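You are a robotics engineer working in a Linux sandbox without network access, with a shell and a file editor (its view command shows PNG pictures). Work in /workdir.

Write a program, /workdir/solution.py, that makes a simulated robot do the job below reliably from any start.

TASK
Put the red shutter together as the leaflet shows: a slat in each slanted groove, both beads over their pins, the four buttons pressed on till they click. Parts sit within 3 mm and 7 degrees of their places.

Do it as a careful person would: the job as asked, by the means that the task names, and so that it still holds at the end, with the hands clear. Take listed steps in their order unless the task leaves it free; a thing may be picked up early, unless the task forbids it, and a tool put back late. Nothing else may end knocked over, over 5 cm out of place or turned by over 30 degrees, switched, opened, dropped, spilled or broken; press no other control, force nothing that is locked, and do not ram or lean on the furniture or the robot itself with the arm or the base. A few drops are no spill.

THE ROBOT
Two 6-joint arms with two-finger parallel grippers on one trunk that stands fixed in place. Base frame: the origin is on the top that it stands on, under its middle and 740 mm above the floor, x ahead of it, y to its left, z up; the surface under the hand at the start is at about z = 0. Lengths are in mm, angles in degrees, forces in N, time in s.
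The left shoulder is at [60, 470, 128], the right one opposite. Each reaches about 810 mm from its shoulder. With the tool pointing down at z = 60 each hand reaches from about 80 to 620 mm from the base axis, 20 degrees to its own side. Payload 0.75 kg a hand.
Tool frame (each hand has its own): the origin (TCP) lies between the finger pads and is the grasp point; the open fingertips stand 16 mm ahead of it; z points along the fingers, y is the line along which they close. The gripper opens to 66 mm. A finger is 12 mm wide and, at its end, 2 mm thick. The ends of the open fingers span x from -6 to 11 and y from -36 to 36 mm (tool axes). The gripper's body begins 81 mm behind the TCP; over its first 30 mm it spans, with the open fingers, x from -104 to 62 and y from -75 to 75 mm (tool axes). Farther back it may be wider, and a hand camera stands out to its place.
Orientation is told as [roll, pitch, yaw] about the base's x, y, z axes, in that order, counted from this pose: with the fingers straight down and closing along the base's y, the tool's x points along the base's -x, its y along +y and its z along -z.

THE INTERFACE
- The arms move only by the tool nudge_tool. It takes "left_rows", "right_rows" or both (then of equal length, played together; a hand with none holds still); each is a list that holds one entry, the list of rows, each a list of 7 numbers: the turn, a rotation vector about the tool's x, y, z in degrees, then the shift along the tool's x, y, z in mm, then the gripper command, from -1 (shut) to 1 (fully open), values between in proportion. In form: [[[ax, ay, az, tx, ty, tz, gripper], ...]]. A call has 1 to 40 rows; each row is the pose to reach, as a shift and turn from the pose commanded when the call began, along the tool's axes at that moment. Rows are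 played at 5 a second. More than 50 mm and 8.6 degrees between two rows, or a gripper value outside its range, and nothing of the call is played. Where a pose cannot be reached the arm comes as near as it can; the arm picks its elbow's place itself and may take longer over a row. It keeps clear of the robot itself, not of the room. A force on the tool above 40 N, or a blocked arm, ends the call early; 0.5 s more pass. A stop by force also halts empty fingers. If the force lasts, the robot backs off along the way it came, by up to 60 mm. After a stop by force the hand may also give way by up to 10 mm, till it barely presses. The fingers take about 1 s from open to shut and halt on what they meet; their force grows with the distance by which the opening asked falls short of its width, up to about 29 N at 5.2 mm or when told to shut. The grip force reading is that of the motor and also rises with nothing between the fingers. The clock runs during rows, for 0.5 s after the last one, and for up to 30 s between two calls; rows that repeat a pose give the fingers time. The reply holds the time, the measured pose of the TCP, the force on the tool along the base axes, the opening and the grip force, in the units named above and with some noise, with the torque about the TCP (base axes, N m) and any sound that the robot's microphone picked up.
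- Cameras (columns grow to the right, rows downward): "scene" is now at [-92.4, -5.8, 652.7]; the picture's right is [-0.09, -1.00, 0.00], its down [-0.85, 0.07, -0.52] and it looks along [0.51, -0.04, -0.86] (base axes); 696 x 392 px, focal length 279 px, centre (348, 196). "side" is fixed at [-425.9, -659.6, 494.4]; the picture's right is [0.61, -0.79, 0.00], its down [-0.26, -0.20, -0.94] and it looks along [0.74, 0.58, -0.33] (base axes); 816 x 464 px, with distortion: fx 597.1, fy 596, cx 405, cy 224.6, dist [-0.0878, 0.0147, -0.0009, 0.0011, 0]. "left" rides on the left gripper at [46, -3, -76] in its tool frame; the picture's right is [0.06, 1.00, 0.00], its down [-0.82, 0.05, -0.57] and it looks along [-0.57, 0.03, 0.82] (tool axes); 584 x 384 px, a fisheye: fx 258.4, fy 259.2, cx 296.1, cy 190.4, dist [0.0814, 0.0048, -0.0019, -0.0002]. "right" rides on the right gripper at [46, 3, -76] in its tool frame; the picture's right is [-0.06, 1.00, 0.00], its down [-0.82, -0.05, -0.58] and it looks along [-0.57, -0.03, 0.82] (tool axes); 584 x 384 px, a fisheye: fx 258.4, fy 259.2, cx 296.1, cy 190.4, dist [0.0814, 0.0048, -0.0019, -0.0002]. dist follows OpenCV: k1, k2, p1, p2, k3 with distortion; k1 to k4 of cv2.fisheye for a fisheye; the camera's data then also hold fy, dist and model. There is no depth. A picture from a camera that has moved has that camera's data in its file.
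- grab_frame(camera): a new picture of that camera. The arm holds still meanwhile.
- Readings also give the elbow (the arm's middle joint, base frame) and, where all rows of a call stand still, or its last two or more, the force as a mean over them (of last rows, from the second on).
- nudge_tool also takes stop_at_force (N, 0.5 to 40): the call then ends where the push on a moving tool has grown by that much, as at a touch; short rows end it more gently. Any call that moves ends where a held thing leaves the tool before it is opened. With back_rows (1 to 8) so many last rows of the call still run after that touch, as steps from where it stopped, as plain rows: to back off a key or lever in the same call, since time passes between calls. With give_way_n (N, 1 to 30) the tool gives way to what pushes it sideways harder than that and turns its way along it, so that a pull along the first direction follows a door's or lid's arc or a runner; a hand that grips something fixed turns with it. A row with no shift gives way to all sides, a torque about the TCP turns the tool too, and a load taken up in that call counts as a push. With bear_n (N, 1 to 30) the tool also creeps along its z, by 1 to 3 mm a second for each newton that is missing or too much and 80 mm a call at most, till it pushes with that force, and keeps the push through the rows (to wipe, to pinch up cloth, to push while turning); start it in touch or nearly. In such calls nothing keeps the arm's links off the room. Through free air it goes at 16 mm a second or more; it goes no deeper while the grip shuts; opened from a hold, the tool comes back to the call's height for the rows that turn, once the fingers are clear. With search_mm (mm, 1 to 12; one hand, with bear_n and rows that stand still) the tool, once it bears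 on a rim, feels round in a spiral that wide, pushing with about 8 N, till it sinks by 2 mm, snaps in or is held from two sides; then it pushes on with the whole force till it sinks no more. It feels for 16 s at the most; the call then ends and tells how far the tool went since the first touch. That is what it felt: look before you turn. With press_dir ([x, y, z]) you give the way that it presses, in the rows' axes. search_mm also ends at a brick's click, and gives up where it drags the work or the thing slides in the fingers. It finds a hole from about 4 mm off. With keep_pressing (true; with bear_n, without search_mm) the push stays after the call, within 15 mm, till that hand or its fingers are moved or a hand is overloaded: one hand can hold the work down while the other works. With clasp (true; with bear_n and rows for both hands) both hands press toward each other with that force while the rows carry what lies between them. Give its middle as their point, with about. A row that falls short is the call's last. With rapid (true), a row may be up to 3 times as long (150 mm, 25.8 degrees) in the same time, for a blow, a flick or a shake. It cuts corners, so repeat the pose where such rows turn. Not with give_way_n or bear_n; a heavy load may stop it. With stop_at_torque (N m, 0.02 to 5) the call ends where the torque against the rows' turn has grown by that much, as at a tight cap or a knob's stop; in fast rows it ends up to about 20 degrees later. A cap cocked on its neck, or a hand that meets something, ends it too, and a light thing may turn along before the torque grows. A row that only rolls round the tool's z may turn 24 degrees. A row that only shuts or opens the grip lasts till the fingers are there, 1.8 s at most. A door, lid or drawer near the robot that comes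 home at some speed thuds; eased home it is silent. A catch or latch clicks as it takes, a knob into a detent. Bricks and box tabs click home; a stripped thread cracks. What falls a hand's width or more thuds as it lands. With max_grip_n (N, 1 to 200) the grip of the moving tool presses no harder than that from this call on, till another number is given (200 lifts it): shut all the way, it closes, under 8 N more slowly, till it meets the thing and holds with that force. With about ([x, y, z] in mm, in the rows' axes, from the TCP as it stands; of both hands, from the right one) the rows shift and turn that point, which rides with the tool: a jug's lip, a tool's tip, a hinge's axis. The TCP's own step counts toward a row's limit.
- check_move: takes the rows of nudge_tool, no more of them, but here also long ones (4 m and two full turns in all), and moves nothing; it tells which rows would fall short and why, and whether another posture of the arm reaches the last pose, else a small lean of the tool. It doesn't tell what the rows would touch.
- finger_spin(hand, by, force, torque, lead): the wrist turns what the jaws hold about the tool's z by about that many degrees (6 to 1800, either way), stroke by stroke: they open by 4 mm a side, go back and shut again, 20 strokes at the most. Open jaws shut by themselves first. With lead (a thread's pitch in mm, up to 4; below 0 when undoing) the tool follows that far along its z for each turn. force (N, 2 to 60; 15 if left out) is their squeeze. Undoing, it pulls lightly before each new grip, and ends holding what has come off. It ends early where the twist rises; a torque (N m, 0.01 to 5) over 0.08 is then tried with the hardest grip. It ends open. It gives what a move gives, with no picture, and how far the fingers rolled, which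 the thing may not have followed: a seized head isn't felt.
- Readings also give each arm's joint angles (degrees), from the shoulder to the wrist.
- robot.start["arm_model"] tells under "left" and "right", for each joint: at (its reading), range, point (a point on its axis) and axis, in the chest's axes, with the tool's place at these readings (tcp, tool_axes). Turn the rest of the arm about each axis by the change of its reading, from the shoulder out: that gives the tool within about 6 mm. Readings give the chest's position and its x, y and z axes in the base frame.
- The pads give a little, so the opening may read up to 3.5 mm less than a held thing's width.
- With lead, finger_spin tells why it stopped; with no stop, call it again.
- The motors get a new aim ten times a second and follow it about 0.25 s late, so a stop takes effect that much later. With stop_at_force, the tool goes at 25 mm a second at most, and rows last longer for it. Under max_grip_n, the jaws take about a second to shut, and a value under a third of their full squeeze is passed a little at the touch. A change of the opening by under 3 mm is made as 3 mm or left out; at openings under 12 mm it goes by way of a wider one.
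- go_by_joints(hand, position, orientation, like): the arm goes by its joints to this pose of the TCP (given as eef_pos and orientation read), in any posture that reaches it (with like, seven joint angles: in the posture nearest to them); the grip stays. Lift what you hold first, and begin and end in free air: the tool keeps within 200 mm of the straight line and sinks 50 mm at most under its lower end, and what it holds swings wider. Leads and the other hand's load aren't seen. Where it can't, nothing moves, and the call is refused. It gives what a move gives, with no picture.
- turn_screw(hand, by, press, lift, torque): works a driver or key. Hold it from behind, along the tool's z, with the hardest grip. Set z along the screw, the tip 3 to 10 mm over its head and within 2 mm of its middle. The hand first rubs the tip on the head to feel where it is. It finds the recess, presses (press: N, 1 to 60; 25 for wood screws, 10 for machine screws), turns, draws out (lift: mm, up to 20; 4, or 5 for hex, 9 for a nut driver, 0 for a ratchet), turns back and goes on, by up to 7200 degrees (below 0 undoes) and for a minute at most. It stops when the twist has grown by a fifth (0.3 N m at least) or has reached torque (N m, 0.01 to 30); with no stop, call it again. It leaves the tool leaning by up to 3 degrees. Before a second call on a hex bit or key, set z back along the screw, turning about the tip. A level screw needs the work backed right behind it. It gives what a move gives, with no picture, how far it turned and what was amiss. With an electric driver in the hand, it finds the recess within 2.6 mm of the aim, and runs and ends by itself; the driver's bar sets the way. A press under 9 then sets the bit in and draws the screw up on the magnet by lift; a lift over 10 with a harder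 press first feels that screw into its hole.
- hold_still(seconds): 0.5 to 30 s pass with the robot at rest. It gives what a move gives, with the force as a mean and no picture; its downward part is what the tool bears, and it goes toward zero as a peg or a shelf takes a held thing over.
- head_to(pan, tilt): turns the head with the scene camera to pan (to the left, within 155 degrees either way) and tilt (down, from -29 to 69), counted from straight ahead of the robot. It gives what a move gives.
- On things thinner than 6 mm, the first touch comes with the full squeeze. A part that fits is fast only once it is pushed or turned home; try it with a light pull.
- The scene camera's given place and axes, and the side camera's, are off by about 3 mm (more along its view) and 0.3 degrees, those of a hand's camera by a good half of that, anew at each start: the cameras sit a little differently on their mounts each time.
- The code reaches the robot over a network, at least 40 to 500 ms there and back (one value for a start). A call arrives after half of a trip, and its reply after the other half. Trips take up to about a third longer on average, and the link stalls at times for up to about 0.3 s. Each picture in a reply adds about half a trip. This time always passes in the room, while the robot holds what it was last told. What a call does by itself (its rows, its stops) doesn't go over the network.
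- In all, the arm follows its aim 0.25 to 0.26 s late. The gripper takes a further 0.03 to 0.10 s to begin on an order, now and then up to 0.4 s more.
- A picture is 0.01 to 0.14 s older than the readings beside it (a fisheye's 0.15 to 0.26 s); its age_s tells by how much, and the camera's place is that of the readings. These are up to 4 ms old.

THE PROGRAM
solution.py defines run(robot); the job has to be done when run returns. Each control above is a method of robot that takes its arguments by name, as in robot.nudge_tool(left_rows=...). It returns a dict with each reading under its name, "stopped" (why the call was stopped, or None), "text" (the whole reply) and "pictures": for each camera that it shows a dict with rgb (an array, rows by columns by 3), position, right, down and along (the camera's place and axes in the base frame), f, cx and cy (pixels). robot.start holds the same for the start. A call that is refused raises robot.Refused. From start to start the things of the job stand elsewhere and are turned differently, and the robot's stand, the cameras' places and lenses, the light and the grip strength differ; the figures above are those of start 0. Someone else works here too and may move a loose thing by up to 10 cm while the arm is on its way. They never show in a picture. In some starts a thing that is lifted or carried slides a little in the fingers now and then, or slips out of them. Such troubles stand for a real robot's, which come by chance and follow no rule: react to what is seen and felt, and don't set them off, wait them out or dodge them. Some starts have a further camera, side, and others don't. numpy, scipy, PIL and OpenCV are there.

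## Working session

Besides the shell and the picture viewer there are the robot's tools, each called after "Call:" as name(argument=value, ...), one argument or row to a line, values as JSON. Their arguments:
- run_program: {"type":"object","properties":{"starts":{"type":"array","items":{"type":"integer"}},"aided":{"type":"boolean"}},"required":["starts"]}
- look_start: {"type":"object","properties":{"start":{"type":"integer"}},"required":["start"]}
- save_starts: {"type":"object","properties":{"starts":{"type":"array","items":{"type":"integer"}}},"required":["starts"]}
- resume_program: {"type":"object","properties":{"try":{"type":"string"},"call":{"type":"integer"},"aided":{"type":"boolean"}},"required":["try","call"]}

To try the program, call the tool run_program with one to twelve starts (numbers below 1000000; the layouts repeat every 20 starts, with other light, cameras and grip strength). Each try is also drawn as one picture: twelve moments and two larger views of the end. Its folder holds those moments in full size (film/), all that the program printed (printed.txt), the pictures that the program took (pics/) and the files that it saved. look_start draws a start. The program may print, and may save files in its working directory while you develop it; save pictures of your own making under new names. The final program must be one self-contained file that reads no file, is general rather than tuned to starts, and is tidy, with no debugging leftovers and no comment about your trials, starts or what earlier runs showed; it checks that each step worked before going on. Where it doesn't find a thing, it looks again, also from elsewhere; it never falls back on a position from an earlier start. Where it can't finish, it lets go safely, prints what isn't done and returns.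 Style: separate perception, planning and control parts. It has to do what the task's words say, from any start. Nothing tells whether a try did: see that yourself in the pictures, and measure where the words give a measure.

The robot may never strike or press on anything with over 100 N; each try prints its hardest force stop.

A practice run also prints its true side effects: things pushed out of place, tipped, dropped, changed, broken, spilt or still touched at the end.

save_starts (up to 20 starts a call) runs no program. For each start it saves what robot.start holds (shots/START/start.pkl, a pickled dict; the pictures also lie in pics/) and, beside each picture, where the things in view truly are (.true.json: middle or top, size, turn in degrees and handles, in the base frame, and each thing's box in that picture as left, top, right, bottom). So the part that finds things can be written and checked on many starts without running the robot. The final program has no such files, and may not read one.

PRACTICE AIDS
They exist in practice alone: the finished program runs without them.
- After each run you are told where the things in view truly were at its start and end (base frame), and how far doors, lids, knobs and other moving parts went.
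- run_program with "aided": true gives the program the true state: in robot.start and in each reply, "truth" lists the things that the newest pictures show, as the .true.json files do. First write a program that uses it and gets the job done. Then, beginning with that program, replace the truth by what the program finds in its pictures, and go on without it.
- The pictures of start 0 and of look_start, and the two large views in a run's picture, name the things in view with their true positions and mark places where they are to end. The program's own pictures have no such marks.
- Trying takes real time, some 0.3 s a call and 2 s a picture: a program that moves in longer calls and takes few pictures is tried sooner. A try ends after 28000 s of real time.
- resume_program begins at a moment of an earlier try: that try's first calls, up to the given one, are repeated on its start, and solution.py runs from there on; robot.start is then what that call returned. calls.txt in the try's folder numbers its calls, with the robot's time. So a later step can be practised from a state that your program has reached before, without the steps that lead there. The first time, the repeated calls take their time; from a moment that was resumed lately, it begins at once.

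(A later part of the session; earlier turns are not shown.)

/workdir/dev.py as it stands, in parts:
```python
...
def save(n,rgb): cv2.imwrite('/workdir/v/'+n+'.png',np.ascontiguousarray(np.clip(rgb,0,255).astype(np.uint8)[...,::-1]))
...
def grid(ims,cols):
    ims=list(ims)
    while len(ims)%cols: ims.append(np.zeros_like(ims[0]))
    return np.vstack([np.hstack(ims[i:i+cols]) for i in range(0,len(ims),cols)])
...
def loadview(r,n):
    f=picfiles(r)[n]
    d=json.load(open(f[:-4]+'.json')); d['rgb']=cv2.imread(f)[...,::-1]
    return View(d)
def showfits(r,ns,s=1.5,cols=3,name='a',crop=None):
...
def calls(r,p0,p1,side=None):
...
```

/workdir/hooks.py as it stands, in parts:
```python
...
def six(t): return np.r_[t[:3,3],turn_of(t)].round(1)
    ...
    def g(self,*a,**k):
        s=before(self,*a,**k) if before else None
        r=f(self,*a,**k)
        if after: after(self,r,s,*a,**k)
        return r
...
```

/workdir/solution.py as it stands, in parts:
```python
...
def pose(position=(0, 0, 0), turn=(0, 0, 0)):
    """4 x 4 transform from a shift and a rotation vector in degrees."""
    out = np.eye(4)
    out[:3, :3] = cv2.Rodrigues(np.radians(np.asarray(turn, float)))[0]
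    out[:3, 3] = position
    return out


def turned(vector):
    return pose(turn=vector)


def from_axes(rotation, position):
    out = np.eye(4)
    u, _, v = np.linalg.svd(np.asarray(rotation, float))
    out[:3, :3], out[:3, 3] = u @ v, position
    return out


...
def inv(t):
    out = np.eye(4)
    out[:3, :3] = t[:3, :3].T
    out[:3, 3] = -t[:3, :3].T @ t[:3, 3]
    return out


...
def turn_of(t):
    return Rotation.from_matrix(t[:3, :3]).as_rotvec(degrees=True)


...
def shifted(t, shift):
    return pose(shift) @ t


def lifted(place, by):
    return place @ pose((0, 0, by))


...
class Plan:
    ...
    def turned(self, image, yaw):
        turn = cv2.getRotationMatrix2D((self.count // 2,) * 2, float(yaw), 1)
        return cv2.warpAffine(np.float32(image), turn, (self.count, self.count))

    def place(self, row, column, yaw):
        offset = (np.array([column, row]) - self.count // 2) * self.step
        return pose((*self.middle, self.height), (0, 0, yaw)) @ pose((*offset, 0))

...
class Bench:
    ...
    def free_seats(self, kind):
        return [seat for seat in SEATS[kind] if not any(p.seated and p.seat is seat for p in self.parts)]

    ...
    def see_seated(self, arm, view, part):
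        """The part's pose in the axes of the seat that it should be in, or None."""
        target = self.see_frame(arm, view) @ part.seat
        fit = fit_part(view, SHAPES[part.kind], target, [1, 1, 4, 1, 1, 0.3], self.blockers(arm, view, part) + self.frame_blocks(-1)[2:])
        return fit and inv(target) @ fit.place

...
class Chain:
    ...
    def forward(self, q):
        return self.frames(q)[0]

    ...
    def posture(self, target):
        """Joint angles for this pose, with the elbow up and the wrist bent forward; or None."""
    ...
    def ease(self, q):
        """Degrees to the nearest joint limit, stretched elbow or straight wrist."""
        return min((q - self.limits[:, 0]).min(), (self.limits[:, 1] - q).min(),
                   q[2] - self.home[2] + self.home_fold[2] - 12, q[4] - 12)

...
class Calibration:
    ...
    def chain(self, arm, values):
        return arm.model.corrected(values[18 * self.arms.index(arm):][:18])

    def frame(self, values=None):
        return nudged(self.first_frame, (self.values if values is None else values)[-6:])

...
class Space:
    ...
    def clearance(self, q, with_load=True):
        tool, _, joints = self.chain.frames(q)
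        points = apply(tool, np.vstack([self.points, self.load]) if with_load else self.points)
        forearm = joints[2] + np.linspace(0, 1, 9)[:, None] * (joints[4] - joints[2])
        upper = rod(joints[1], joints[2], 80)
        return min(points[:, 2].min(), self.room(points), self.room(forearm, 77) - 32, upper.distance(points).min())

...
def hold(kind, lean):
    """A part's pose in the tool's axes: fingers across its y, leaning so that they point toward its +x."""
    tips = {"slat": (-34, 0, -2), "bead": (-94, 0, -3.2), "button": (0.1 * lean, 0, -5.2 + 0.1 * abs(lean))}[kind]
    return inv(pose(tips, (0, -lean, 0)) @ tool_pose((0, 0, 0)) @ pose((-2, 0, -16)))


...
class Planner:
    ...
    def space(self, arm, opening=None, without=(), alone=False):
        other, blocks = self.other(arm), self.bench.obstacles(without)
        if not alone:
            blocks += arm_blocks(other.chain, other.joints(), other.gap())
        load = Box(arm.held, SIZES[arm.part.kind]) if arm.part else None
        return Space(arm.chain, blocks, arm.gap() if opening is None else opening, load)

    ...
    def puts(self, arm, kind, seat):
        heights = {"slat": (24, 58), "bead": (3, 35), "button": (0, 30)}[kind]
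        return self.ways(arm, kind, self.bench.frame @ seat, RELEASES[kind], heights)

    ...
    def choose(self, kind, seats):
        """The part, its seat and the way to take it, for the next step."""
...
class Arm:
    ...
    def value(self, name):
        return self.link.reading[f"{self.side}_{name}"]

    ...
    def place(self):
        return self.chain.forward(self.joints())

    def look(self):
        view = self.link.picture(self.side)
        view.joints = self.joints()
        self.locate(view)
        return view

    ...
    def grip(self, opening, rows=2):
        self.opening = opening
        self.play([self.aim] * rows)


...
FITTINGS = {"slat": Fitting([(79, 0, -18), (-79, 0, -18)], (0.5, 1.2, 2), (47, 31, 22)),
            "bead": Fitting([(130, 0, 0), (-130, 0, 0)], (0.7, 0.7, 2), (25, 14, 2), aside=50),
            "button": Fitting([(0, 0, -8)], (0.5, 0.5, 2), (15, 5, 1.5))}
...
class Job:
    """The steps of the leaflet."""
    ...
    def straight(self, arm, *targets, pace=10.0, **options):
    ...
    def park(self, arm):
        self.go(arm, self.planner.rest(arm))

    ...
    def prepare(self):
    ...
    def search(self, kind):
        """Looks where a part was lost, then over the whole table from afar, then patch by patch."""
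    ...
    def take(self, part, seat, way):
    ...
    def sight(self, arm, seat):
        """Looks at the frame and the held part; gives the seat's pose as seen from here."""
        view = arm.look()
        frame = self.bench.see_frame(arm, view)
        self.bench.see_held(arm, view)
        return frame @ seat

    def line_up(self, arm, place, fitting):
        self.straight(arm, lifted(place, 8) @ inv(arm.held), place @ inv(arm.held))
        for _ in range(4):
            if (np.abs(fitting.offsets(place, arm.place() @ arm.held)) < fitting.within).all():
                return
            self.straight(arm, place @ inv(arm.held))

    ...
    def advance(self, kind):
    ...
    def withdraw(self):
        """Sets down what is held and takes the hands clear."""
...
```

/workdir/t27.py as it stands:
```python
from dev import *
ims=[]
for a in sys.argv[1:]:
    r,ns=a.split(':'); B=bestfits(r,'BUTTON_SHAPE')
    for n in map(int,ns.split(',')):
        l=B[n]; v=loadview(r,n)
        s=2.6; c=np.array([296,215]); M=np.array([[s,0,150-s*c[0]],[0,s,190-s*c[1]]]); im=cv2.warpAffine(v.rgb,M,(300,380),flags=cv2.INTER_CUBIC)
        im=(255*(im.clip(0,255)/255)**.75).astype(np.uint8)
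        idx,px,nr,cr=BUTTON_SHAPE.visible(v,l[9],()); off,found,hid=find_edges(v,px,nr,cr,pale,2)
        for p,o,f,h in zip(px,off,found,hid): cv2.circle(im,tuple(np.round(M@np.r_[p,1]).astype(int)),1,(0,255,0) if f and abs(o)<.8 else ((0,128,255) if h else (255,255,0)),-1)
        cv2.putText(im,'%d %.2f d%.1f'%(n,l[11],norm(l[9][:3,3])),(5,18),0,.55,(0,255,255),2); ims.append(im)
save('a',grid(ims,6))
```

View /workdir/v/a.png

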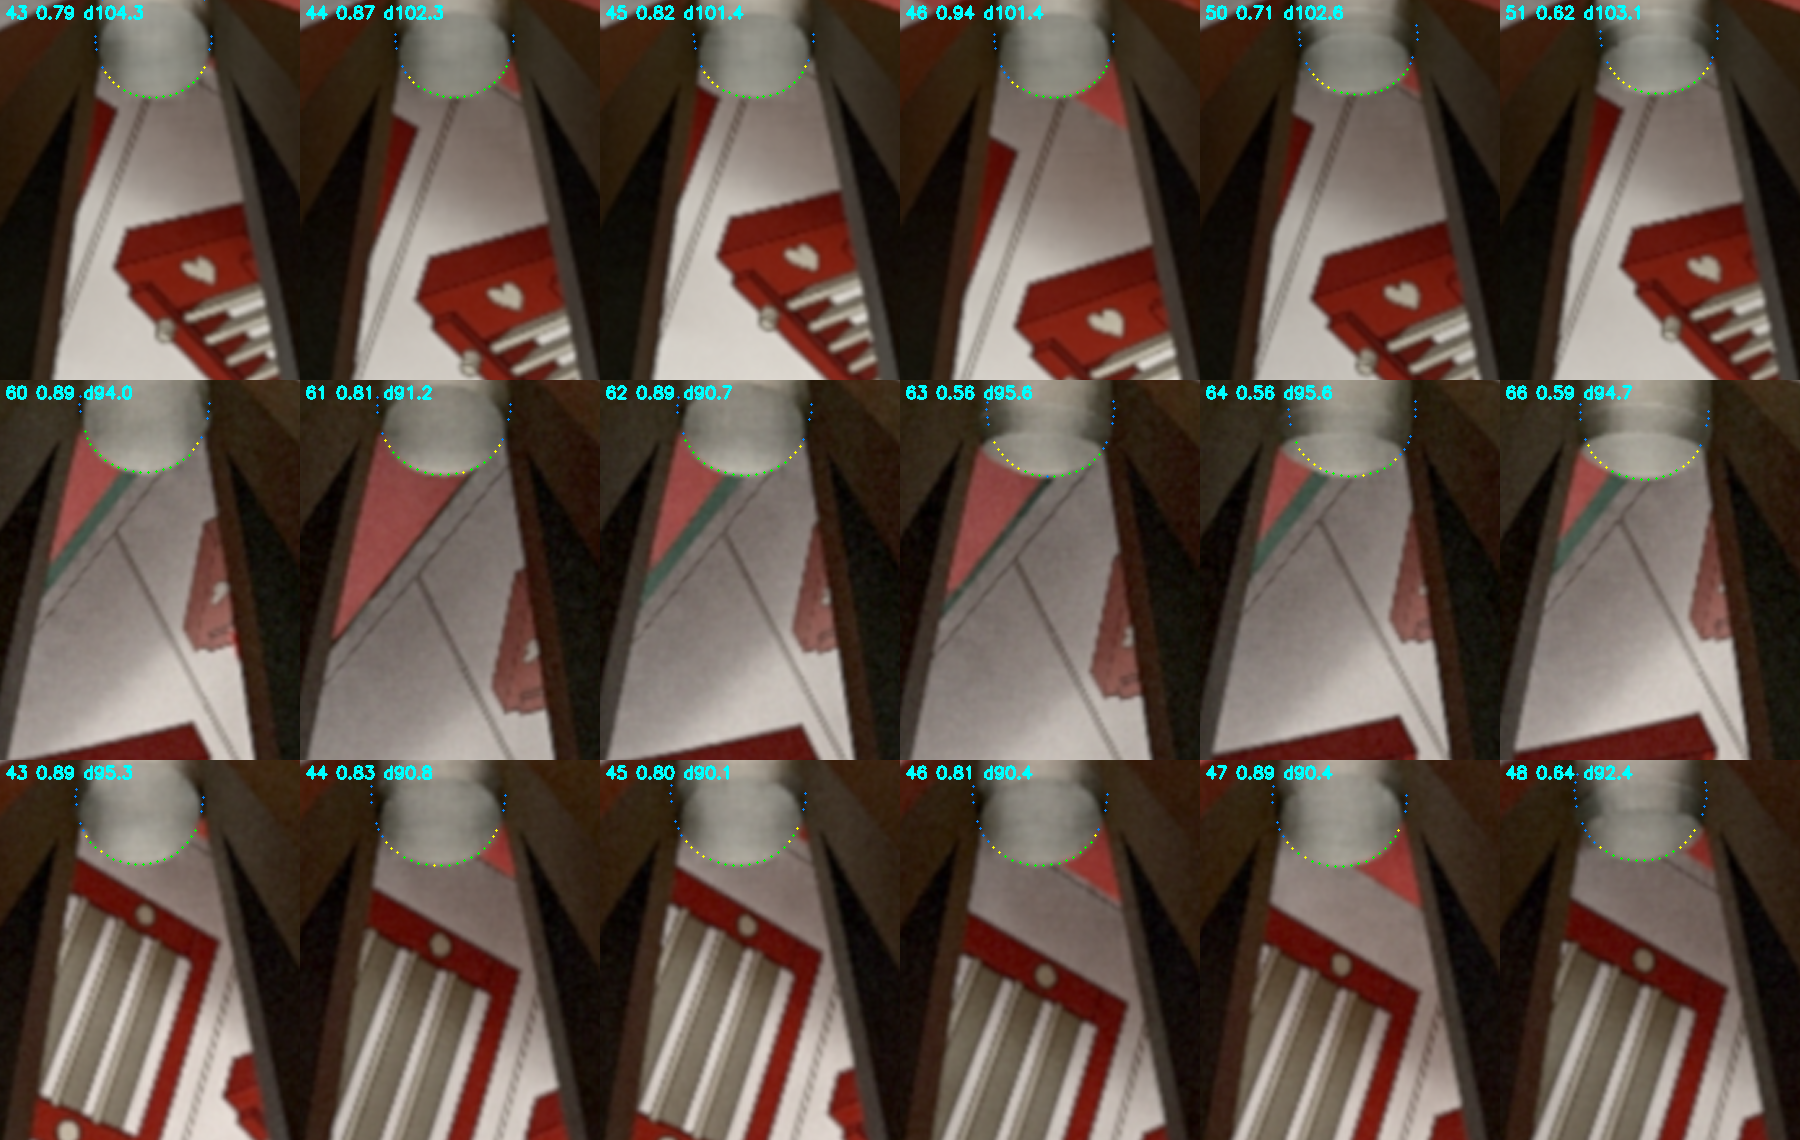

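```bash
cd /workdir; sed -i 's/s=2.6; c=np.array(\[296,215\])/s=3.6; c=v.pixels(l[9][:3,3]).round(-1) if not ims or a!=last else c; last=a/' t27.py; python t27.py 016_start5:43,44,45,46,50,51 016_start5:60,61,62,63,64,66 016_start9:43,44,45,46,47,48
```

```text
(no output)
```

View /workdir/v/a.png

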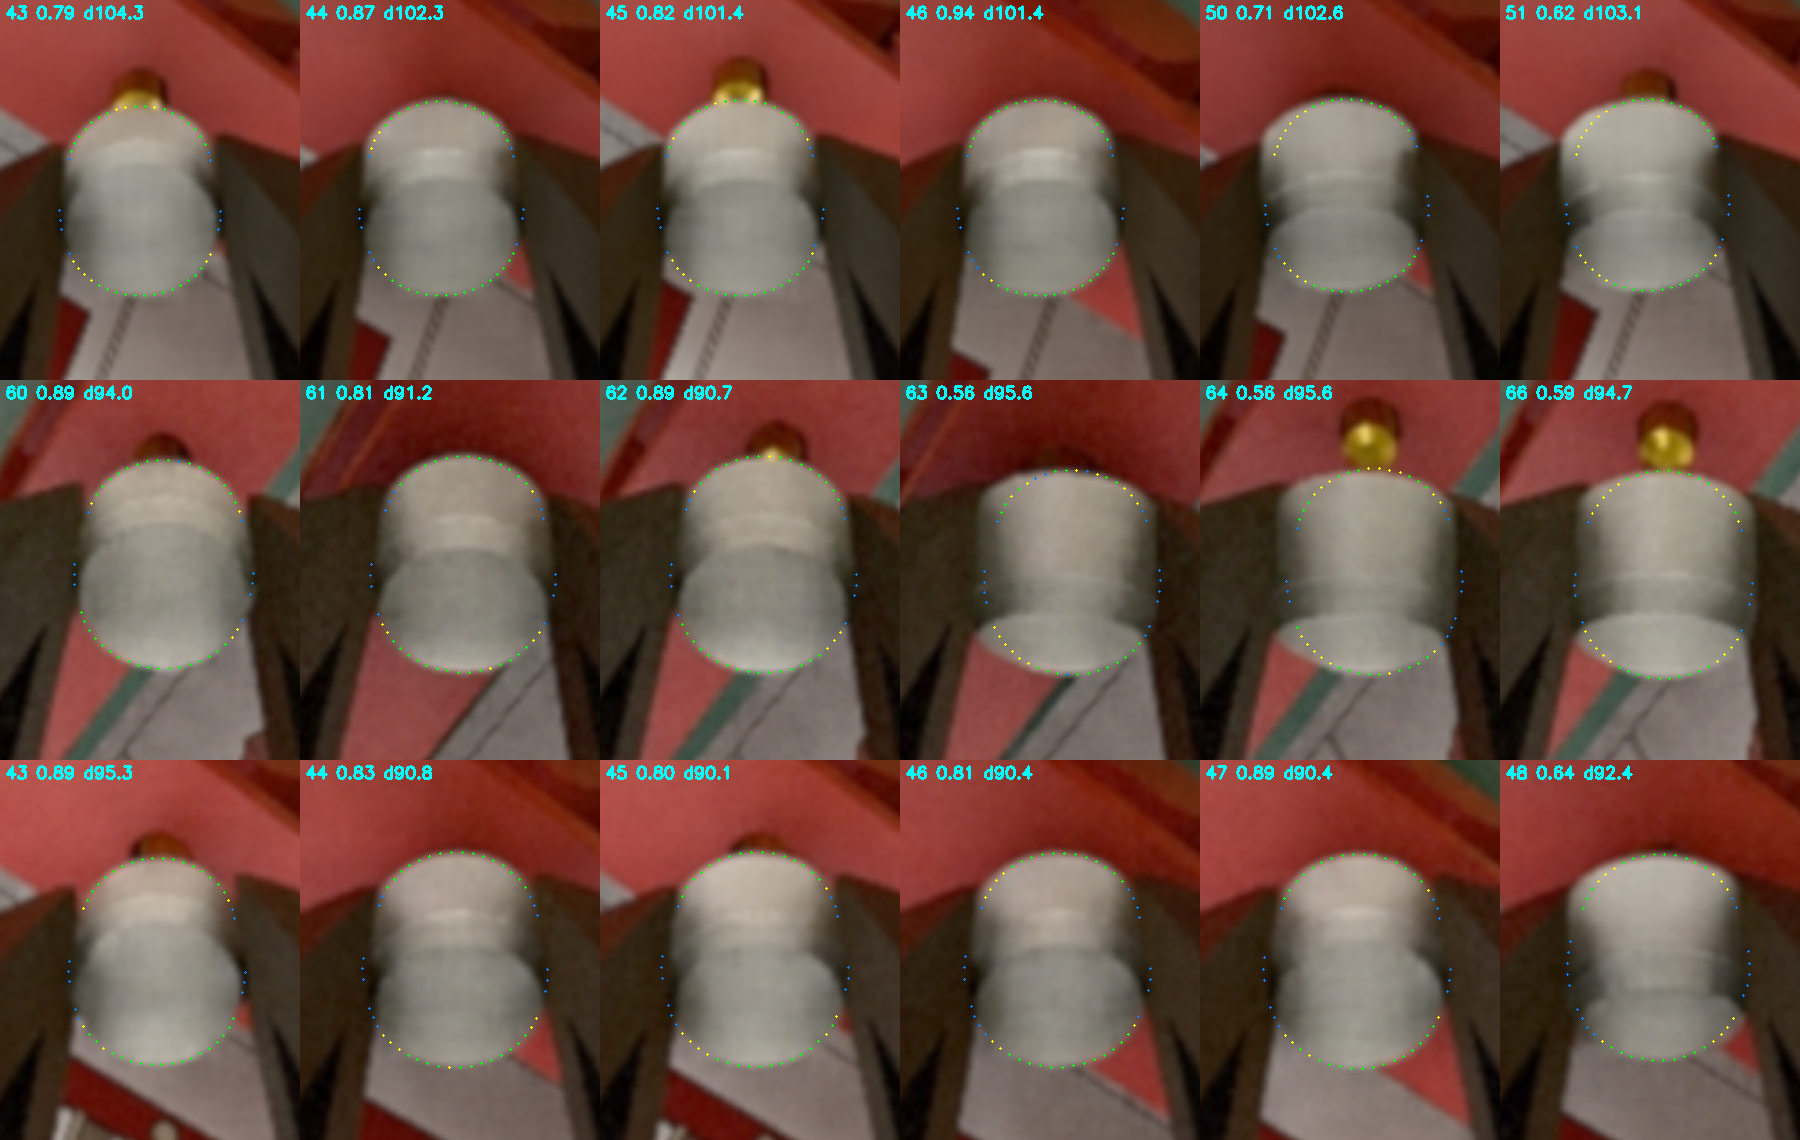

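```bash
cd /workdir
grep -n -B3 -A3 "left the tool" runs/01[0-5]*/printed.txt | cut -c1-200 | head -60
cat > exp12.py <<'E'
SETBACKS=3
def probe(J):
    arm=J.arms[1]; place=pose((117,-369,8)); sp=J.planner.space(arm,34,J.bench.parts,alone=True); arm.grip(34); shown=0
    for lean in (0,14,28,42,-14,-28,-42):
        out=[]
        for spin in range(0,360,20):
            tools=[lifted(place,h)@turned((0,0,spin))@inv(hold('button',lean)) for h in (50,0)]
            qs=[arm.chain.posture(t) for t in tools]
            if any(q is None or arm.chain.ease(q)<2 for q in qs): continue
            c=sp.clearance(qs[1],False)
            if c<-12: continue
            res=[]
            for q in qs:
                s=inv(arm.aim)@arm.model.forward(q)
                try: r=J.link.robot.check_move(right_rows=[[[*turn_of(s).tolist(),*s[:3,3].tolist(),0.03]]]); t=r['text']
                except Exception as e: t='REF '+str(e)
                if shown<2 or (shown<4 and 'short' not in t): print(t[:500],list(r.keys())); shown+=1
                m=re.search(r'short by ([\d.]+)',t); res.append(m.group(1) if m else 'ok' if 'REF' not in t else 'ref')
            out.append('%d(%.0f):%s'%(spin,c,'/'.join(res)))
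        print(lean,*out)
import re
def go(robot):
    J=Job(robot); J.prepare(); n=0
    if abs(J.bench.frame[0,3]-290)<10: J.park(J.arms[1]); probe(J)
    while J.bench.free_seats('bead') or J.unchecked: J.advance('bead')
    part,seat,way=J.planner.choose('button',J.bench.free_seats('button')); arm=way.arm
    J.take(part,seat,way); seat=seat@J.planner.puts(arm,'button',seat)[0].spin; fitting=FITTINGS['button']; held=hold('button',way.lean)
    for d in [np.array(d)*size for size in (1.5,2.3,3) for d in ((1,0),(-1,0),(0,1),(0,-1))]:
        J.go(arm, J.bench.frame @ lifted(seat, 24) @ inv(arm.held))
        place0=J.sight(arm, seat); place = place0 @ pose((*d,0))
        J.line_up(arm, lifted(place, 14), fitting)
        a=six(inv(place0)@arm.place()@arm.held)
        J.straight(arm, lifted(place, 7) @ inv(arm.held), pace=3, free=False)
        b=six(inv(place0)@arm.place()@arm.held); F=arm.value('wrist_force'); arm.look()
        arm.part=None; arm.grip(23,3); arm.look(); arm.grip(34)
        part.place=place0; part.seat=seat; part.seated=True
        J.straight(arm, lifted(place0,40)@inv(held))
        off=J.bench.see_seated(arm,arm.look(),part)
        print('TEST',arm.side,d,'above',a[:3],'got',b[:3],F,'->',None if off is None else six(off))
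        if off is None or abs(off[2,3])>4: break
        part.seated=False
        J.straight(arm,lifted(place0,15)@inv(held),lifted(place0,1)@inv(held)); arm.grip(0)
        arm.part=part; g=inv(arm.place())@place0; arm.held=from_axes(held[:3,:3],g[:3,3]*[1,0,1])
        J.straight(arm,shifted(arm.place(),Z*25))
    arm.part=None; arm.grip(34)
    J.withdraw()
E
cat src/*.py hooks.py exp12.py > solution.py; python -c "import solution"
```

```text
runs/015_start4/printed.txt-4-c39 p15 look button [160. -34.   8.] lacking 2
runs/015_start4/printed.txt-5-c41 p16 look button [ 316. -388.    8.] lacking 0
runs/015_start4/printed.txt-6-c41 p16 TAKE slat [ 442. -455.   24.] -> [   0. -108.   32.] right 0 t=105
runs/015_start4/printed.txt:7:  [46] nudge_tool stopped in row 8 (right hand): the held thing left the tool; the commanded pose is now the measured one 
runs/015_start4/printed.txt-8-Setback: a slat is not in the fingers.
runs/015_start4/printed.txt-9-c49 p18 look slat [ 442. -455.    0.] lacking 0
runs/015_start4/printed.txt-10-c49 p18 TAKE slat [ 442. -421.   24.] -> [   0. -108.   32.] right 0 t=121
--
runs/015_start4/printed.txt-587-Setback: a bead does not go in.
runs/015_start4/printed.txt-588-Giving up: too much went wrong.
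runs/015_start4/printed.txt-589-c1317 p317  SET DOWN
runs/015_start4/printed.txt:590:  [1318] nudge_tool stopped in row 7 (right hand): the held thing left the tool; the commanded pose is now the measured one 
runs/015_start4/printed.txt-591-The right arm could not withdraw: a bead is not in the fingers.
runs/015_start4/printed.txt-592-Not done: 2 of 2 beads are not in place.
runs/015_start4/printed.txt-593-Not done: 4 of 4 buttons are not in place.
```

Call:
run_program(
  starts=[5,9,2],
)

```text
start 5: the program ran to its end; ended at 305 s after 215 calls; force stops 0; side effects: none; picture: runs/017_start5/film.png
truly, at the start (base frame, mm): shutter slat middle [270.0, 324.0, 24.0], turned -90.0 degrees; shutter slat middle [261.0, 291.0, 24.0], turned -90.0 degrees; shutter slat middle [253.0, 259.0, 24.0], turned -90.0 degrees; shutter slat middle [244.0, 226.0, 24.0], turned -90.0 degrees; shutter slat middle [236.0, 193.0, 24.0], turned -90.0 degrees; shutter slat middle [270.0, -382.0, 24.0], turned -90.0 degrees; shutter slat middle [279.0, -415.0, 24.0], turned -90.0 degrees; shutter slat middle [288.0, -448.0, 24.0], turned -90.0 degrees; shutter slat middle [297.0, -481.0, 24.0], turned -90.0 degrees; cover bead middle [91.0, -102.0, 17.0], turned -89.0 degrees; cover bead middle [140.0, -101.0, 17.0], turned -89.0 degrees; wooden button middle [-38.0, -97.0, 8.0], turned -52.0 degrees; wooden button middle [117.0, 274.0, 8.0], turned -34.0 degrees; wooden button middle [248.0, -316.0, 8.0], turned 166.0 degrees; wooden button middle [117.0, -369.0, 8.0], turned -14.0 degrees; red shutter frame middle [290.0, -80.0, 40.0], turned -90.0 degrees
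truly, at the end (base frame, mm): shutter slat middle [270.0, 324.0, 24.0], turned -90.0 degrees; shutter slat middle [261.0, 291.0, 24.0], turned -90.0 degrees; shutter slat middle [253.0, 259.0, 24.0], turned -90.0 degrees; shutter slat middle [244.0, 226.0, 24.0], turned -90.0 degrees; shutter slat middle [236.0, 193.0, 24.0], turned -90.0 degrees; shutter slat middle [270.0, -382.0, 24.0], turned -90.0 degrees; shutter slat middle [279.0, -415.0, 24.0], turned -90.0 degrees; shutter slat middle [288.0, -448.0, 24.0], turned -90.0 degrees; shutter slat middle [297.0, -481.0, 24.0], turned -90.0 degrees; cover bead middle [377.0, -79.0, 56.0], turned -90.0 degrees; cover bead middle [204.0, -80.0, 56.0], turned -90.0 degrees; wooden button middle [-115.0, -59.0, 8.0], turned -40.0 degrees; wooden button middle [117.0, 274.0, 8.0], turned -34.0 degrees; wooden button middle [248.0, -316.0, 8.0], turned 166.0 degrees; wooden button middle [117.0, -369.0, 8.0], turned -14.0 degrees; bead rest middle [115.0, -102.0, 6.0], turned -90.0 degrees
50.0/106.0
-42 0(-5):50.0/103.0 20(1):50.0/101.0 80(1):51.0/108.0 100(-3):50.0/110.0 120(-5):50.0/112.0 140(-5):49.0/114.0 340(-5):52.0/106.0
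c51 p19 TAKE bead [  92. -101.   16.] -> [86.  0. 56.] right 0 t=140
   p21 held d [ 0.2  0.8 -0.8  0.   0.2 -0.3] 143/0.95 
   above [ 0.3  0.  25.9 -0.1  0.  -0.1] right
   p22 stage [-0.7  0.2 13.9 -0.2  0.  -0. ] F [1.2, 0.0, 2.3] d [ 0.5 -0.1 -0.4  0.   0.1  0.1] 152/0.86 
   p23 stage [ 0.6 -0.4  1.9 -0.3  0.4 -0. ] F [2.8, 1.7, 9.0] d [-1.1 -0.1  0.5  0.3  0.4  0.1] 137/0.76 
c69 p23 TAKE bead [ 141. -101.   16.] -> [-86.   0.  56.] left 0 t=196
   p25 held d [ 0.3 -0.4 -1.7 -0.1  0.4  0.3] 173/0.80 
   above [ 0.3 -0.1 24.5  0.  -0.1  0.1] left
   p26 stage [-0.4 -0.1 13.7  0.   0.1  0. ] F [0.3, -1.5, 2.5] d [ 0.3  0.   0.4 -0.   0.1 -0. ] 173/0.90 
   p27 stage [-4.9  0.1  4.8  0.4  0.5 -0. ] F [0.3, -1.1, 3.0] d [ 4.7  0.3 -2.  -0.4  0.3  0.1] 155/0.74 
   MISS
   p28 held d [-1.1 -0.2  1.7  0.  -0.3 -0.1] 164/0.80 
   above [-0.1  0.1 24.7 -0.1 -0.   0.1] left
   p29 stage [-0.8  0.8 20.7  0.2  0.   0.2] F [0.8, -1.7, 14.2] d [ 1.   0.1  0.2  0.   0.1 -0. ] 166/0.82 
   MISS
   p30 held d [-0.3  0.  -0.   0.   0.1 -0. ] 163/0.80 
   above [-0.3  0.  25.5  0.1  0.1  0.1] left
   p31 stage [ 0.  -0.4 20.5  0.1  0.  -0. ] F [0.6, -2.2, 15.1] d [ 0.2  0.   0.5  0.   0.3 -0. ] 164/0.83 
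   MISS
   p32 held d [-4.8  0.   0.6 -0.1  0.3 -0. ] 171/0.87 
   above [ 0.3  0.3 24.2 -0.1  0.2  0.2] left
   p33 stage [ 0.5  0.4 16.3  0.1 -0.1  0.1] F [0.5, -1.0, 2.7] d [ 0.2 -0.   0.1 -0.   0.1  0. ] 173/0.90 
   p34 stage [1.3 1.2 4.8 0.1 0.3 0.1] F [1.2, -1.9, 2.9] d [-0.4  0.1 -0.8 -0.1  0.4  0.1] 162/0.83 
c116 p34 TAKE button [-36. -98.   8.] -> [  86. -130.   68.] right 0 t=284
Traceback (most recent call last):
  File "solution.py", line 1653, in run
    try: (go if 'go' in globals() else _run)(robot)
         ~~~~~~~~~~~~~~~~~~~~~~~~~~~~~~~~~~~^^^^^^^
  File "solution.py", line 1682, in go
    J.take(part,seat,way); seat=seat@J.planner.puts(arm,'button',seat)[0].spin; fitting=FITTINGS['button']; held=hold('button',way.lean)
    ~~~~~~^^^^^^^^^^^^^^^
  File "solution.py", line 1620, in g
    r=f(self,*a,**k)
  File "solution.py", line 1388, in take
    self.lose(part, before[:3, 3], "is not where it was")
    ~~~~~~~~~^^^^^^^^^^^^^^^^^^^^^^^^^^^^^^^^^^^^^^^^^^^^
  File "solution.py", line 1370, in lose
    raise Blocked(f"a {part.kind} {why}")
<run_path>.Blocked: a button is not where it was

END real 287 cpu 66

start 9: the program ran to its end; ended at 295 s after 149 calls; force stops 0; side effects: none; picture: runs/017_start9/film.png
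truly, at the start (base frame, mm): shutter slat middle [372.0, 379.0, 24.0], turned 0.0 degrees; shutter slat middle [375.0, 345.0, 24.0], turned 0.0 degrees; shutter slat middle [379.0, 311.0, 24.0], turned 0.0 degrees; shutter slat middle [382.0, 278.0, 24.0], turned 0.0 degrees; shutter slat middle [385.0, 244.0, 24.0], turned 0.0 degrees; shutter slat middle [425.0, -316.0, 24.0], turned 0.0 degrees; shutter slat middle [441.0, -346.0, 24.0], turned 0.0 degrees; shutter slat middle [457.0, -375.0, 24.0], turned 0.0 degrees; shutter slat middle [474.0, -405.0, 24.0], turned 0.0 degrees; cover bead middle [156.0, -66.0, 17.0], turned -91.0 degrees; cover bead middle [205.0, -67.0, 17.0], turned -91.0 degrees; wooden button middle [83.0, 126.0, 8.0], turned 13.0 degrees; wooden button middle [221.0, 281.0, 8.0], turned 124.0 degrees; wooden button middle [73.0, -91.0, 8.0], turned -157.0 degrees; wooden button middle [248.0, -359.0, 8.0], turned 60.0 degrees; red shutter frame middle [340.0, -30.0, 40.0], turned -90.0 degrees
truly, at the end (base frame, mm): shutter slat middle [372.0, 379.0, 24.0], turned 0.0 degrees; shutter slat middle [375.0, 345.0, 24.0], turned 0.0 degrees; shutter slat middle [379.0, 311.0, 24.0], turned 0.0 degrees; shutter slat middle [382.0, 278.0, 24.0], turned 0.0 degrees; shutter slat middle [385.0, 244.0, 24.0], turned 0.0 degrees; shutter slat middle [425.0, -316.0, 24.0], turned 0.0 degrees; shutter slat middle [441.0, -346.0, 24.0], turned 0.0 degrees; shutter slat middle [457.0, -375.0, 24.0], turned 0.0 degrees; shutter slat middle [474.0, -405.0, 24.0], turned 0.0 degrees; cover bead middle [426.0, -30.0, 56.0], turned -90.0 degrees; cover bead middle [254.0, -30.0, 56.0], turned -90.0 degrees; wooden button middle [83.0, 126.0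, 8.0], turned 13.0 degrees; wooden button middle [221.0, 281.0, 8.0], turned 124.0 degrees; wooden button middle [448.0, -106.0, 9.0], turned 83.0 degrees; wooden button middle [248.0, -359.0, 8.0], turned 60.0 degrees; slat comb middle [379.0, 311.0, 9.0], turned -84.0 degrees
c31 p12 look slat [380. 277.  24.] lacking 4
c34 p13 look slat [ 454. -374.   24.] lacking 0
c36 p14 look bead [199. -66.  16.] lacking 0
c38 p15 look button [ 72. -90.   8.] lacking 2
c41 p16 look button [220. 284.   8.] lacking 1
c44 p17 look button [ 246. -360.    8.] lacking 0
c44 p17 TAKE bead [152. -66.  16.] -> [86.  0. 56.] left 0 t=116
   p19 held d [ 0.5  0.1 -1.4  0.   0.5 -0.1] 140/0.90 
   above [ 0.6 -0.2 24.6 -0.  -0.1 -0.1] left
   p20 stage [-0.3 -0.5 13.8 -0.1  0.  -0. ] F [0.1, -0.6, 2.5] d [ 0.2 -0.   0.2  0.  -0.1 -0. ] 157/0.86 
   p21 stage [-4.4 -0.7  2.1  0.2 -0.1 -0.1] F [2.7, -2.5, 6.9] d [ 3.7  0.   0.5 -0.3 -0.1  0. ] 148/0.71 
c61 p21 TAKE bead [201. -67.  16.] -> [-86.   0.  56.] right 0 t=154
   p23 held d [ 0.1  0.6 -0.5  0.   0.2 -0.3] 180/0.90 
   above [ 0.1  0.1 25.3  0.1  0.1  0.1] right
   p24 stage [-0.1  0.6 14.3  0.1  0.1  0.1] F [0.5, 0.6, 3.3] d [-0.2 -0.1  0.1  0.   0.   0. ] 180/0.94 
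   p25 stage [ 0.4 -0.1  2.7  0.2  0.4  0.2] F [0.5, 1.6, 2.9] d [-0.3 -0.1 -0.7 -0.   0.3  0. ] 153/0.80 
c78 p25 TAKE button [ 69. -91.   8.] -> [  86. -130.   68.] right 0 t=191
   p27 held d [-0.1 -0.   0.7  0.  -0.1 -0. ] 33/0.87 
   p30 seated [-0.2 -0.1  0.3  0.  -0.  -0. ] 22/0.85 27/0.77
TEST right [1.5 0. ] above [ 1.3 -0.7 13.5] got [ 1.5 -0.2  9.6] [-1.5, -1.9, 6.4] -> [-0.2 -0.1  0.3  0.  -0.  -0. ]
   p31 held d [ 0.8 -0.1 -0.8 -0.   0.3 -0. ] 30/0.81 
   p34 seated [-0.2  0.3  0.1 -0.  -0.   0. ] 27/1.00 30/0.83
TEST right [-1.5  0. ] above [-1.3 -0.2 14.3] got [-1.7 -0.3  7.6] [0.9, 1.7, 3.9] -> [-0.2  0.3  0.1 -0.  -0.   0. ]
   p35 held d [ 1.1 -0.  -0.9  0.   0.4 -0. ] 31/0.83 
   p38 seated [-0.1  0.1  0.2  0.   0.  -0. ] 25/0.93 31/0.86
TEST right [0.  1.5] above [ 0.1  1.5 13.3] got [-0.3  1.   7.8] [1.9, 1.1, 4.1] -> [-0.1  0.1  0.2  0.   0.  -0. ]
   p39 held d [ 1.3 -0.1 -1.9 -0.1 -1.5 -0.1] 28/0.80 
   p42 seated [-1.6  0.3  3.1 -1.2  1.   0.1] 22/0.85 30/0.86
TEST right [ 0.  -1.5] above [ 0.2 -1.7 14.2] got [ 0.4 -0.4  8.9] [0.0, 0.7, 8.5] -> [-1.6  0.3  3.1 -1.2  1.   0.1]
   p43 held d [ 0.7 -0.1 -1.6  0.   0.4 -0. ] 30/0.86 
   p46 seated None 3/0.07 2/0.06
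TEST right [2.3 0. ] above [ 2.5 -0.3 14.6] got [ 2.2 -0.4  9.4] [1.4, 0.9, 10.2] -> None
END real 270 cpu 58

start 2: the program ran to its end; ended at 211 s after 73 calls; force stops 0; side effects: none; picture: runs/017_start2/film.png
truly, at the start (base frame, mm): shutter slat middle [339.0, 373.0, 24.0], turned -90.0 degrees; shutter slat middle [335.0, 339.0, 24.0], turned -90.0 degrees; shutter slat middle [330.0, 305.0, 24.0], turned -90.0 degrees; shutter slat middle [326.0, 272.0, 24.0], turned -90.0 degrees; shutter slat middle [322.0, 238.0, 24.0], turned -90.0 degrees; shutter slat middle [240.0, -283.0, 24.0], turned -90.0 degrees; shutter slat middle [243.0, -317.0, 24.0], turned -90.0 degrees; shutter slat middle [246.0, -351.0, 24.0], turned -90.0 degrees; shutter slat middle [248.0, -385.0, 24.0], turned -90.0 degrees; cover bead middle [121.0, -34.0, 17.0], turned -81.0 degrees; cover bead middle [169.0, -26.0, 17.0], turned -81.0 degrees; wooden button middle [349.0, 457.0, 8.0], turned -69.0 degrees; wooden button middle [123.0, 290.0, 8.0], turned -115.0 degrees; wooden button middle [213.0, -436.0, 8.0], turned 131.0 degrees; wooden button middle [17.0, -168.0, 8.0], turned 37.0 degrees; red shutter frame middle [340.0, -30.0, 40.0], turned -90.0 degrees
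truly, at the end (base frame, mm): shutter slat middle [339.0, 373.0, 24.0], turned -90.0 degrees; shutter slat middle [335.0, 339.0, 24.0], turned -90.0 degrees; shutter slat middle [330.0, 305.0, 24.0], turned -90.0 degrees; shutter slat middle [326.0, 272.0, 24.0], turned -90.0 degrees; shutter slat middle [322.0, 238.0, 24.0], turned -90.0 degrees; shutter slat middle [240.0, -283.0, 24.0], turned -90.0 degrees; shutter slat middle [243.0, -317.0, 24.0], turned -90.0 degrees; shutter slat middle [246.0, -351.0, 24.0], turned -90.0 degrees; shutter slat middle [248.0, -385.0, 24.0], turned -90.0 degrees; cover bead middle [123.0, -33.0, 17.0], turned -80.0 degrees; cover bead middle [426.0, -30.0, 56.0], turned -90.0 degrees; wooden button middle [349.0, 457.0, 8.0], turned -69.0 degrees; wooden button middle [123.0, 290.0, 8.0], turned -115.0 degrees; wooden button middle [213.0, -436.0, 8.0], turned 131.0 degrees; wooden button middle [17.0, -168.0, 8.0], turned 37.0 degrees; bead rest middle [145.0, -30.0, 6.0], turned -81.0 degrees
c31 p12 look slat [ 250. -346.   24.] lacking 5
c34 p13 look slat [331. 275.  24.] lacking 0
c37 p14 look bead [124. -29.  16.] lacking 0
c40 p15 look button [356. 464.   8.] lacking 3
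c43 p16 look button [  26. -166.    8.] lacking 2
c46 p17 look button [130. 294.   8.] lacking 1
c49 p18 look button [ 224. -436.    8.] lacking 0
c49 p18 TAKE bead [174. -23.  17.] -> [86.  0. 56.] left 0 t=148
   p20 held d [ 0.1  1.5 -1.1 -0.   0.4 -0.8] 154/0.90 
   above [ 0.2 -0.1 24.6 -0.  -0.1  0.1] left
   p21 stage [-0.3 -0.5 10.2 -0.1  0.3 -0.1] F [1.4, -2.9, 2.2] d [-0.2 -0.1 -0.  -0.   0.1  0.1] 157/0.81 
   p22 stage [ 1.6 -0.4  1.4  0.2  0.1 -0.2] F [2.3, -3.0, 5.8] d [-0.9  0.   0.6 -0.2 -0.   0. ] 154/0.77 
c66 p22 TAKE bead [125. -31.  16.] -> [-86.   0.  56.] right 0 t=192
Traceback (most recent call last):
  File "solution.py", line 1653, in run
    try: (go if 'go' in globals() else _run)(robot)
         ~~~~~~~~~~~~~~~~~~~~~~~~~~~~~~~~~~~^^^^^^^
  File "solution.py", line 1680, in go
    while J.bench.free_seats('bead') or J.unchecked: J.advance('bead')
                                                     ~~~~~~~~~^^^^^^^^
  File "solution.py", line 1537, in advance
    self.take(*self.planner.choose(kind, seats[:1] if kind == "slat" else seats))
    ~~~~~~~~~^^^^^^^^^^^^^^^^^^^^^^^^^^^^^^^^^^^^^^^^^^^^^^^^^^^^^^^^^^^^^^^^^^^^
  File "solution.py", line 1620, in g
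    r=f(self,*a,**k)
  File "solution.py", line 1397, in take
    self.lose(part, part.place[:3, 3], "was not gripped")
    ~~~~~~~~~^^^^^^^^^^^^^^^^^^^^^^^^^^^^^^^^^^^^^^^^^^^^
  File "solution.py", line 1370, in lose
    raise Blocked(f"a {part.kind} {why}")
<run_path>.Blocked: a bead was not gripped

END real 181 cpu 42
```

```bash
cd /workdir; head -24 runs/017_start5/printed.txt | cut -c1-330; python - <<'E'
from dev import *
calls('017_start2',23,99)
ims=[]
for n in (27,28,29,30,39,40,41,42,43,44,45,46):
    v=loadview('017_start9',n); ims.append(cv2.resize(v.rgb[70:220,215:365],None,fx=2.6,fy=2.6,interpolation=cv2.INTER_CUBIC)); cv2.putText(ims[-1],str(n),(5,18),0,.6,(0,255,255),2)
save('a',grid(ims,4))
showfits('017_start2',[23],1.5,1,'b'); showfits('017_start5',[26,27,28,32],1.5,2,'c')
E
```

```text
c31 p12 look slat [ 280. -414.   24.] lacking 5
c34 p13 look slat [247. 227.  24.] lacking 0
c37 p14 look bead [139. -99.  16.] lacking 0
c39 p15 look button [ 120. -368.    8.] lacking 3
c41 p16 look button [-36. -94.   8.] lacking 2
c44 p17 look button [122. 276.   8.] lacking 1
c46 p18 look button [ 96. 162.   8.] lacking 1
c49 p19 look button [ 254. -322.    8.] lacking 0
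right hand would fall short: row 1 (row 1: the arm would meet the robot's body; short by 49.0 mm and 4.0 degrees; no clear posture reaches the last pose from here) ['stopped', 'text', 'right hand would fall short', 'pictures']
right hand would fall short: row 1 (row 1: the arm would meet the robot's body; short by 96.0 mm and 7.0 degrees; no clear posture reaches the last pose from here) ['stopped', 'text', 'right hand would fall short', 'pictures']
0 20(-3):49.0/96.0 40(-0):51.0/96.0 60(-1):53.0/109.0 80(-3):52.0/112.0 100(-6):51.0/111.0 200(-3):50.0/111.0 280(-6):51.0/111.0
14 180(-4):48.0/105.0 200(-4):46.0/107.0 220(-11):47.0/108.0 280(-6):49.0/109.0 300(-4):50.0/110.0
28 160(-7):48.0/106.0 180(-2):50.0/101.0 200(-2):46.0/104.0 260(-2):47.0/107.0 280(-2):49.0/108.0 300(-4):49.0/109.0 320(-5):49.0/107.0
42 160(-5):46.0/104.0 180(-3):52.0/99.0 260(1):46.0/106.0 280(-3):47.0/107.0 300(-5):48.0/107.0 320(-5):49.0/106.0
-14 0(-4):50.0/105.0 20(-4):49.0/99.0 40(1):47.0/97.0 60(1):50.0/107.0 80(-4):51.0/110.0 100(-4):51.0/109.0 120(-4):50.0/110.0
-28 0(-2):50.0/105.0 20(-2):49.0/101.0 40(-2):48.0/99.0 60(-2):49.0/106.0 80(-2):51.0/109.0 100(-2):50.0/110.0 120(-4):50.0/110.0 140(-4):49.0/112.0 340(-6):50.0/106.0
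-42 0(-5):50.0/103.0 20(1):50.0/101.0 80(1):51.0/108.0 100(-3):50.0/110.0 120(-5):50.0/112.0 140(-5):49.0/114.0 340(-5):52.0/106.0
c51 p19 TAKE bead [  92. -101.   16.] -> [86.  0. 56.] right 0 t=140
   p21 held d [ 0.2  0.8 -0.8  0.   0.2 -0.3] 143/0.95 
   above [ 0.3  0.  25.9 -0.1  0.  -0.1] right
   p22 stage [-0.7  0.2 13.9 -0.2  0.  -0. ] F [1.2, 0.0, 2.3] d [ 0.5 -0.1 -0.4  0.   0.1  0.1] 152/0.86 
   p23 stage [ 0.6 -0.4  1.9 -0.3  0.4 -0. ] F [2.8, 1.7, 9.0] d [-1.1 -0.1  0.5  0.3  0.4  0.1] 137/0.76 
c69 p23 TAKE bead [ 141. -101.   16.] -> [-86.   0.  56.] left 0 t=196
   p25 held d [ 0.3 -0.4 -1.7 -0.1  0.4  0.3] 173/0.80 
69 pic [23] {'camera': 'right'}
70 nudge_tool right 9 205.3 [146.1, -135.6, 26.4] [-1.0, 2.7, 97.4] F [0.0, 1.5, 4.1] w 35.1 0.0 
71 nudge_tool right 2 206.9 [148.8, -135.6, 25.9] [-1.1, 2.4, 97.0] F [1.0, 4.0, 5.1] w 25.8 33.4 
72 nudge_tool right 2 208.4 [145.7, -135.3, 26.3] [-1.0, 2.5, 97.1] F [-0.9, 0.7, 6.2] w 34.9 0.0 
73 nudge_tool right 9 211.1 [147.3, -134.8, 76.2] [-1.2, 2.5, 97.0] F [0.4, 0.3, -4.5] w 34.9 0.1 
```

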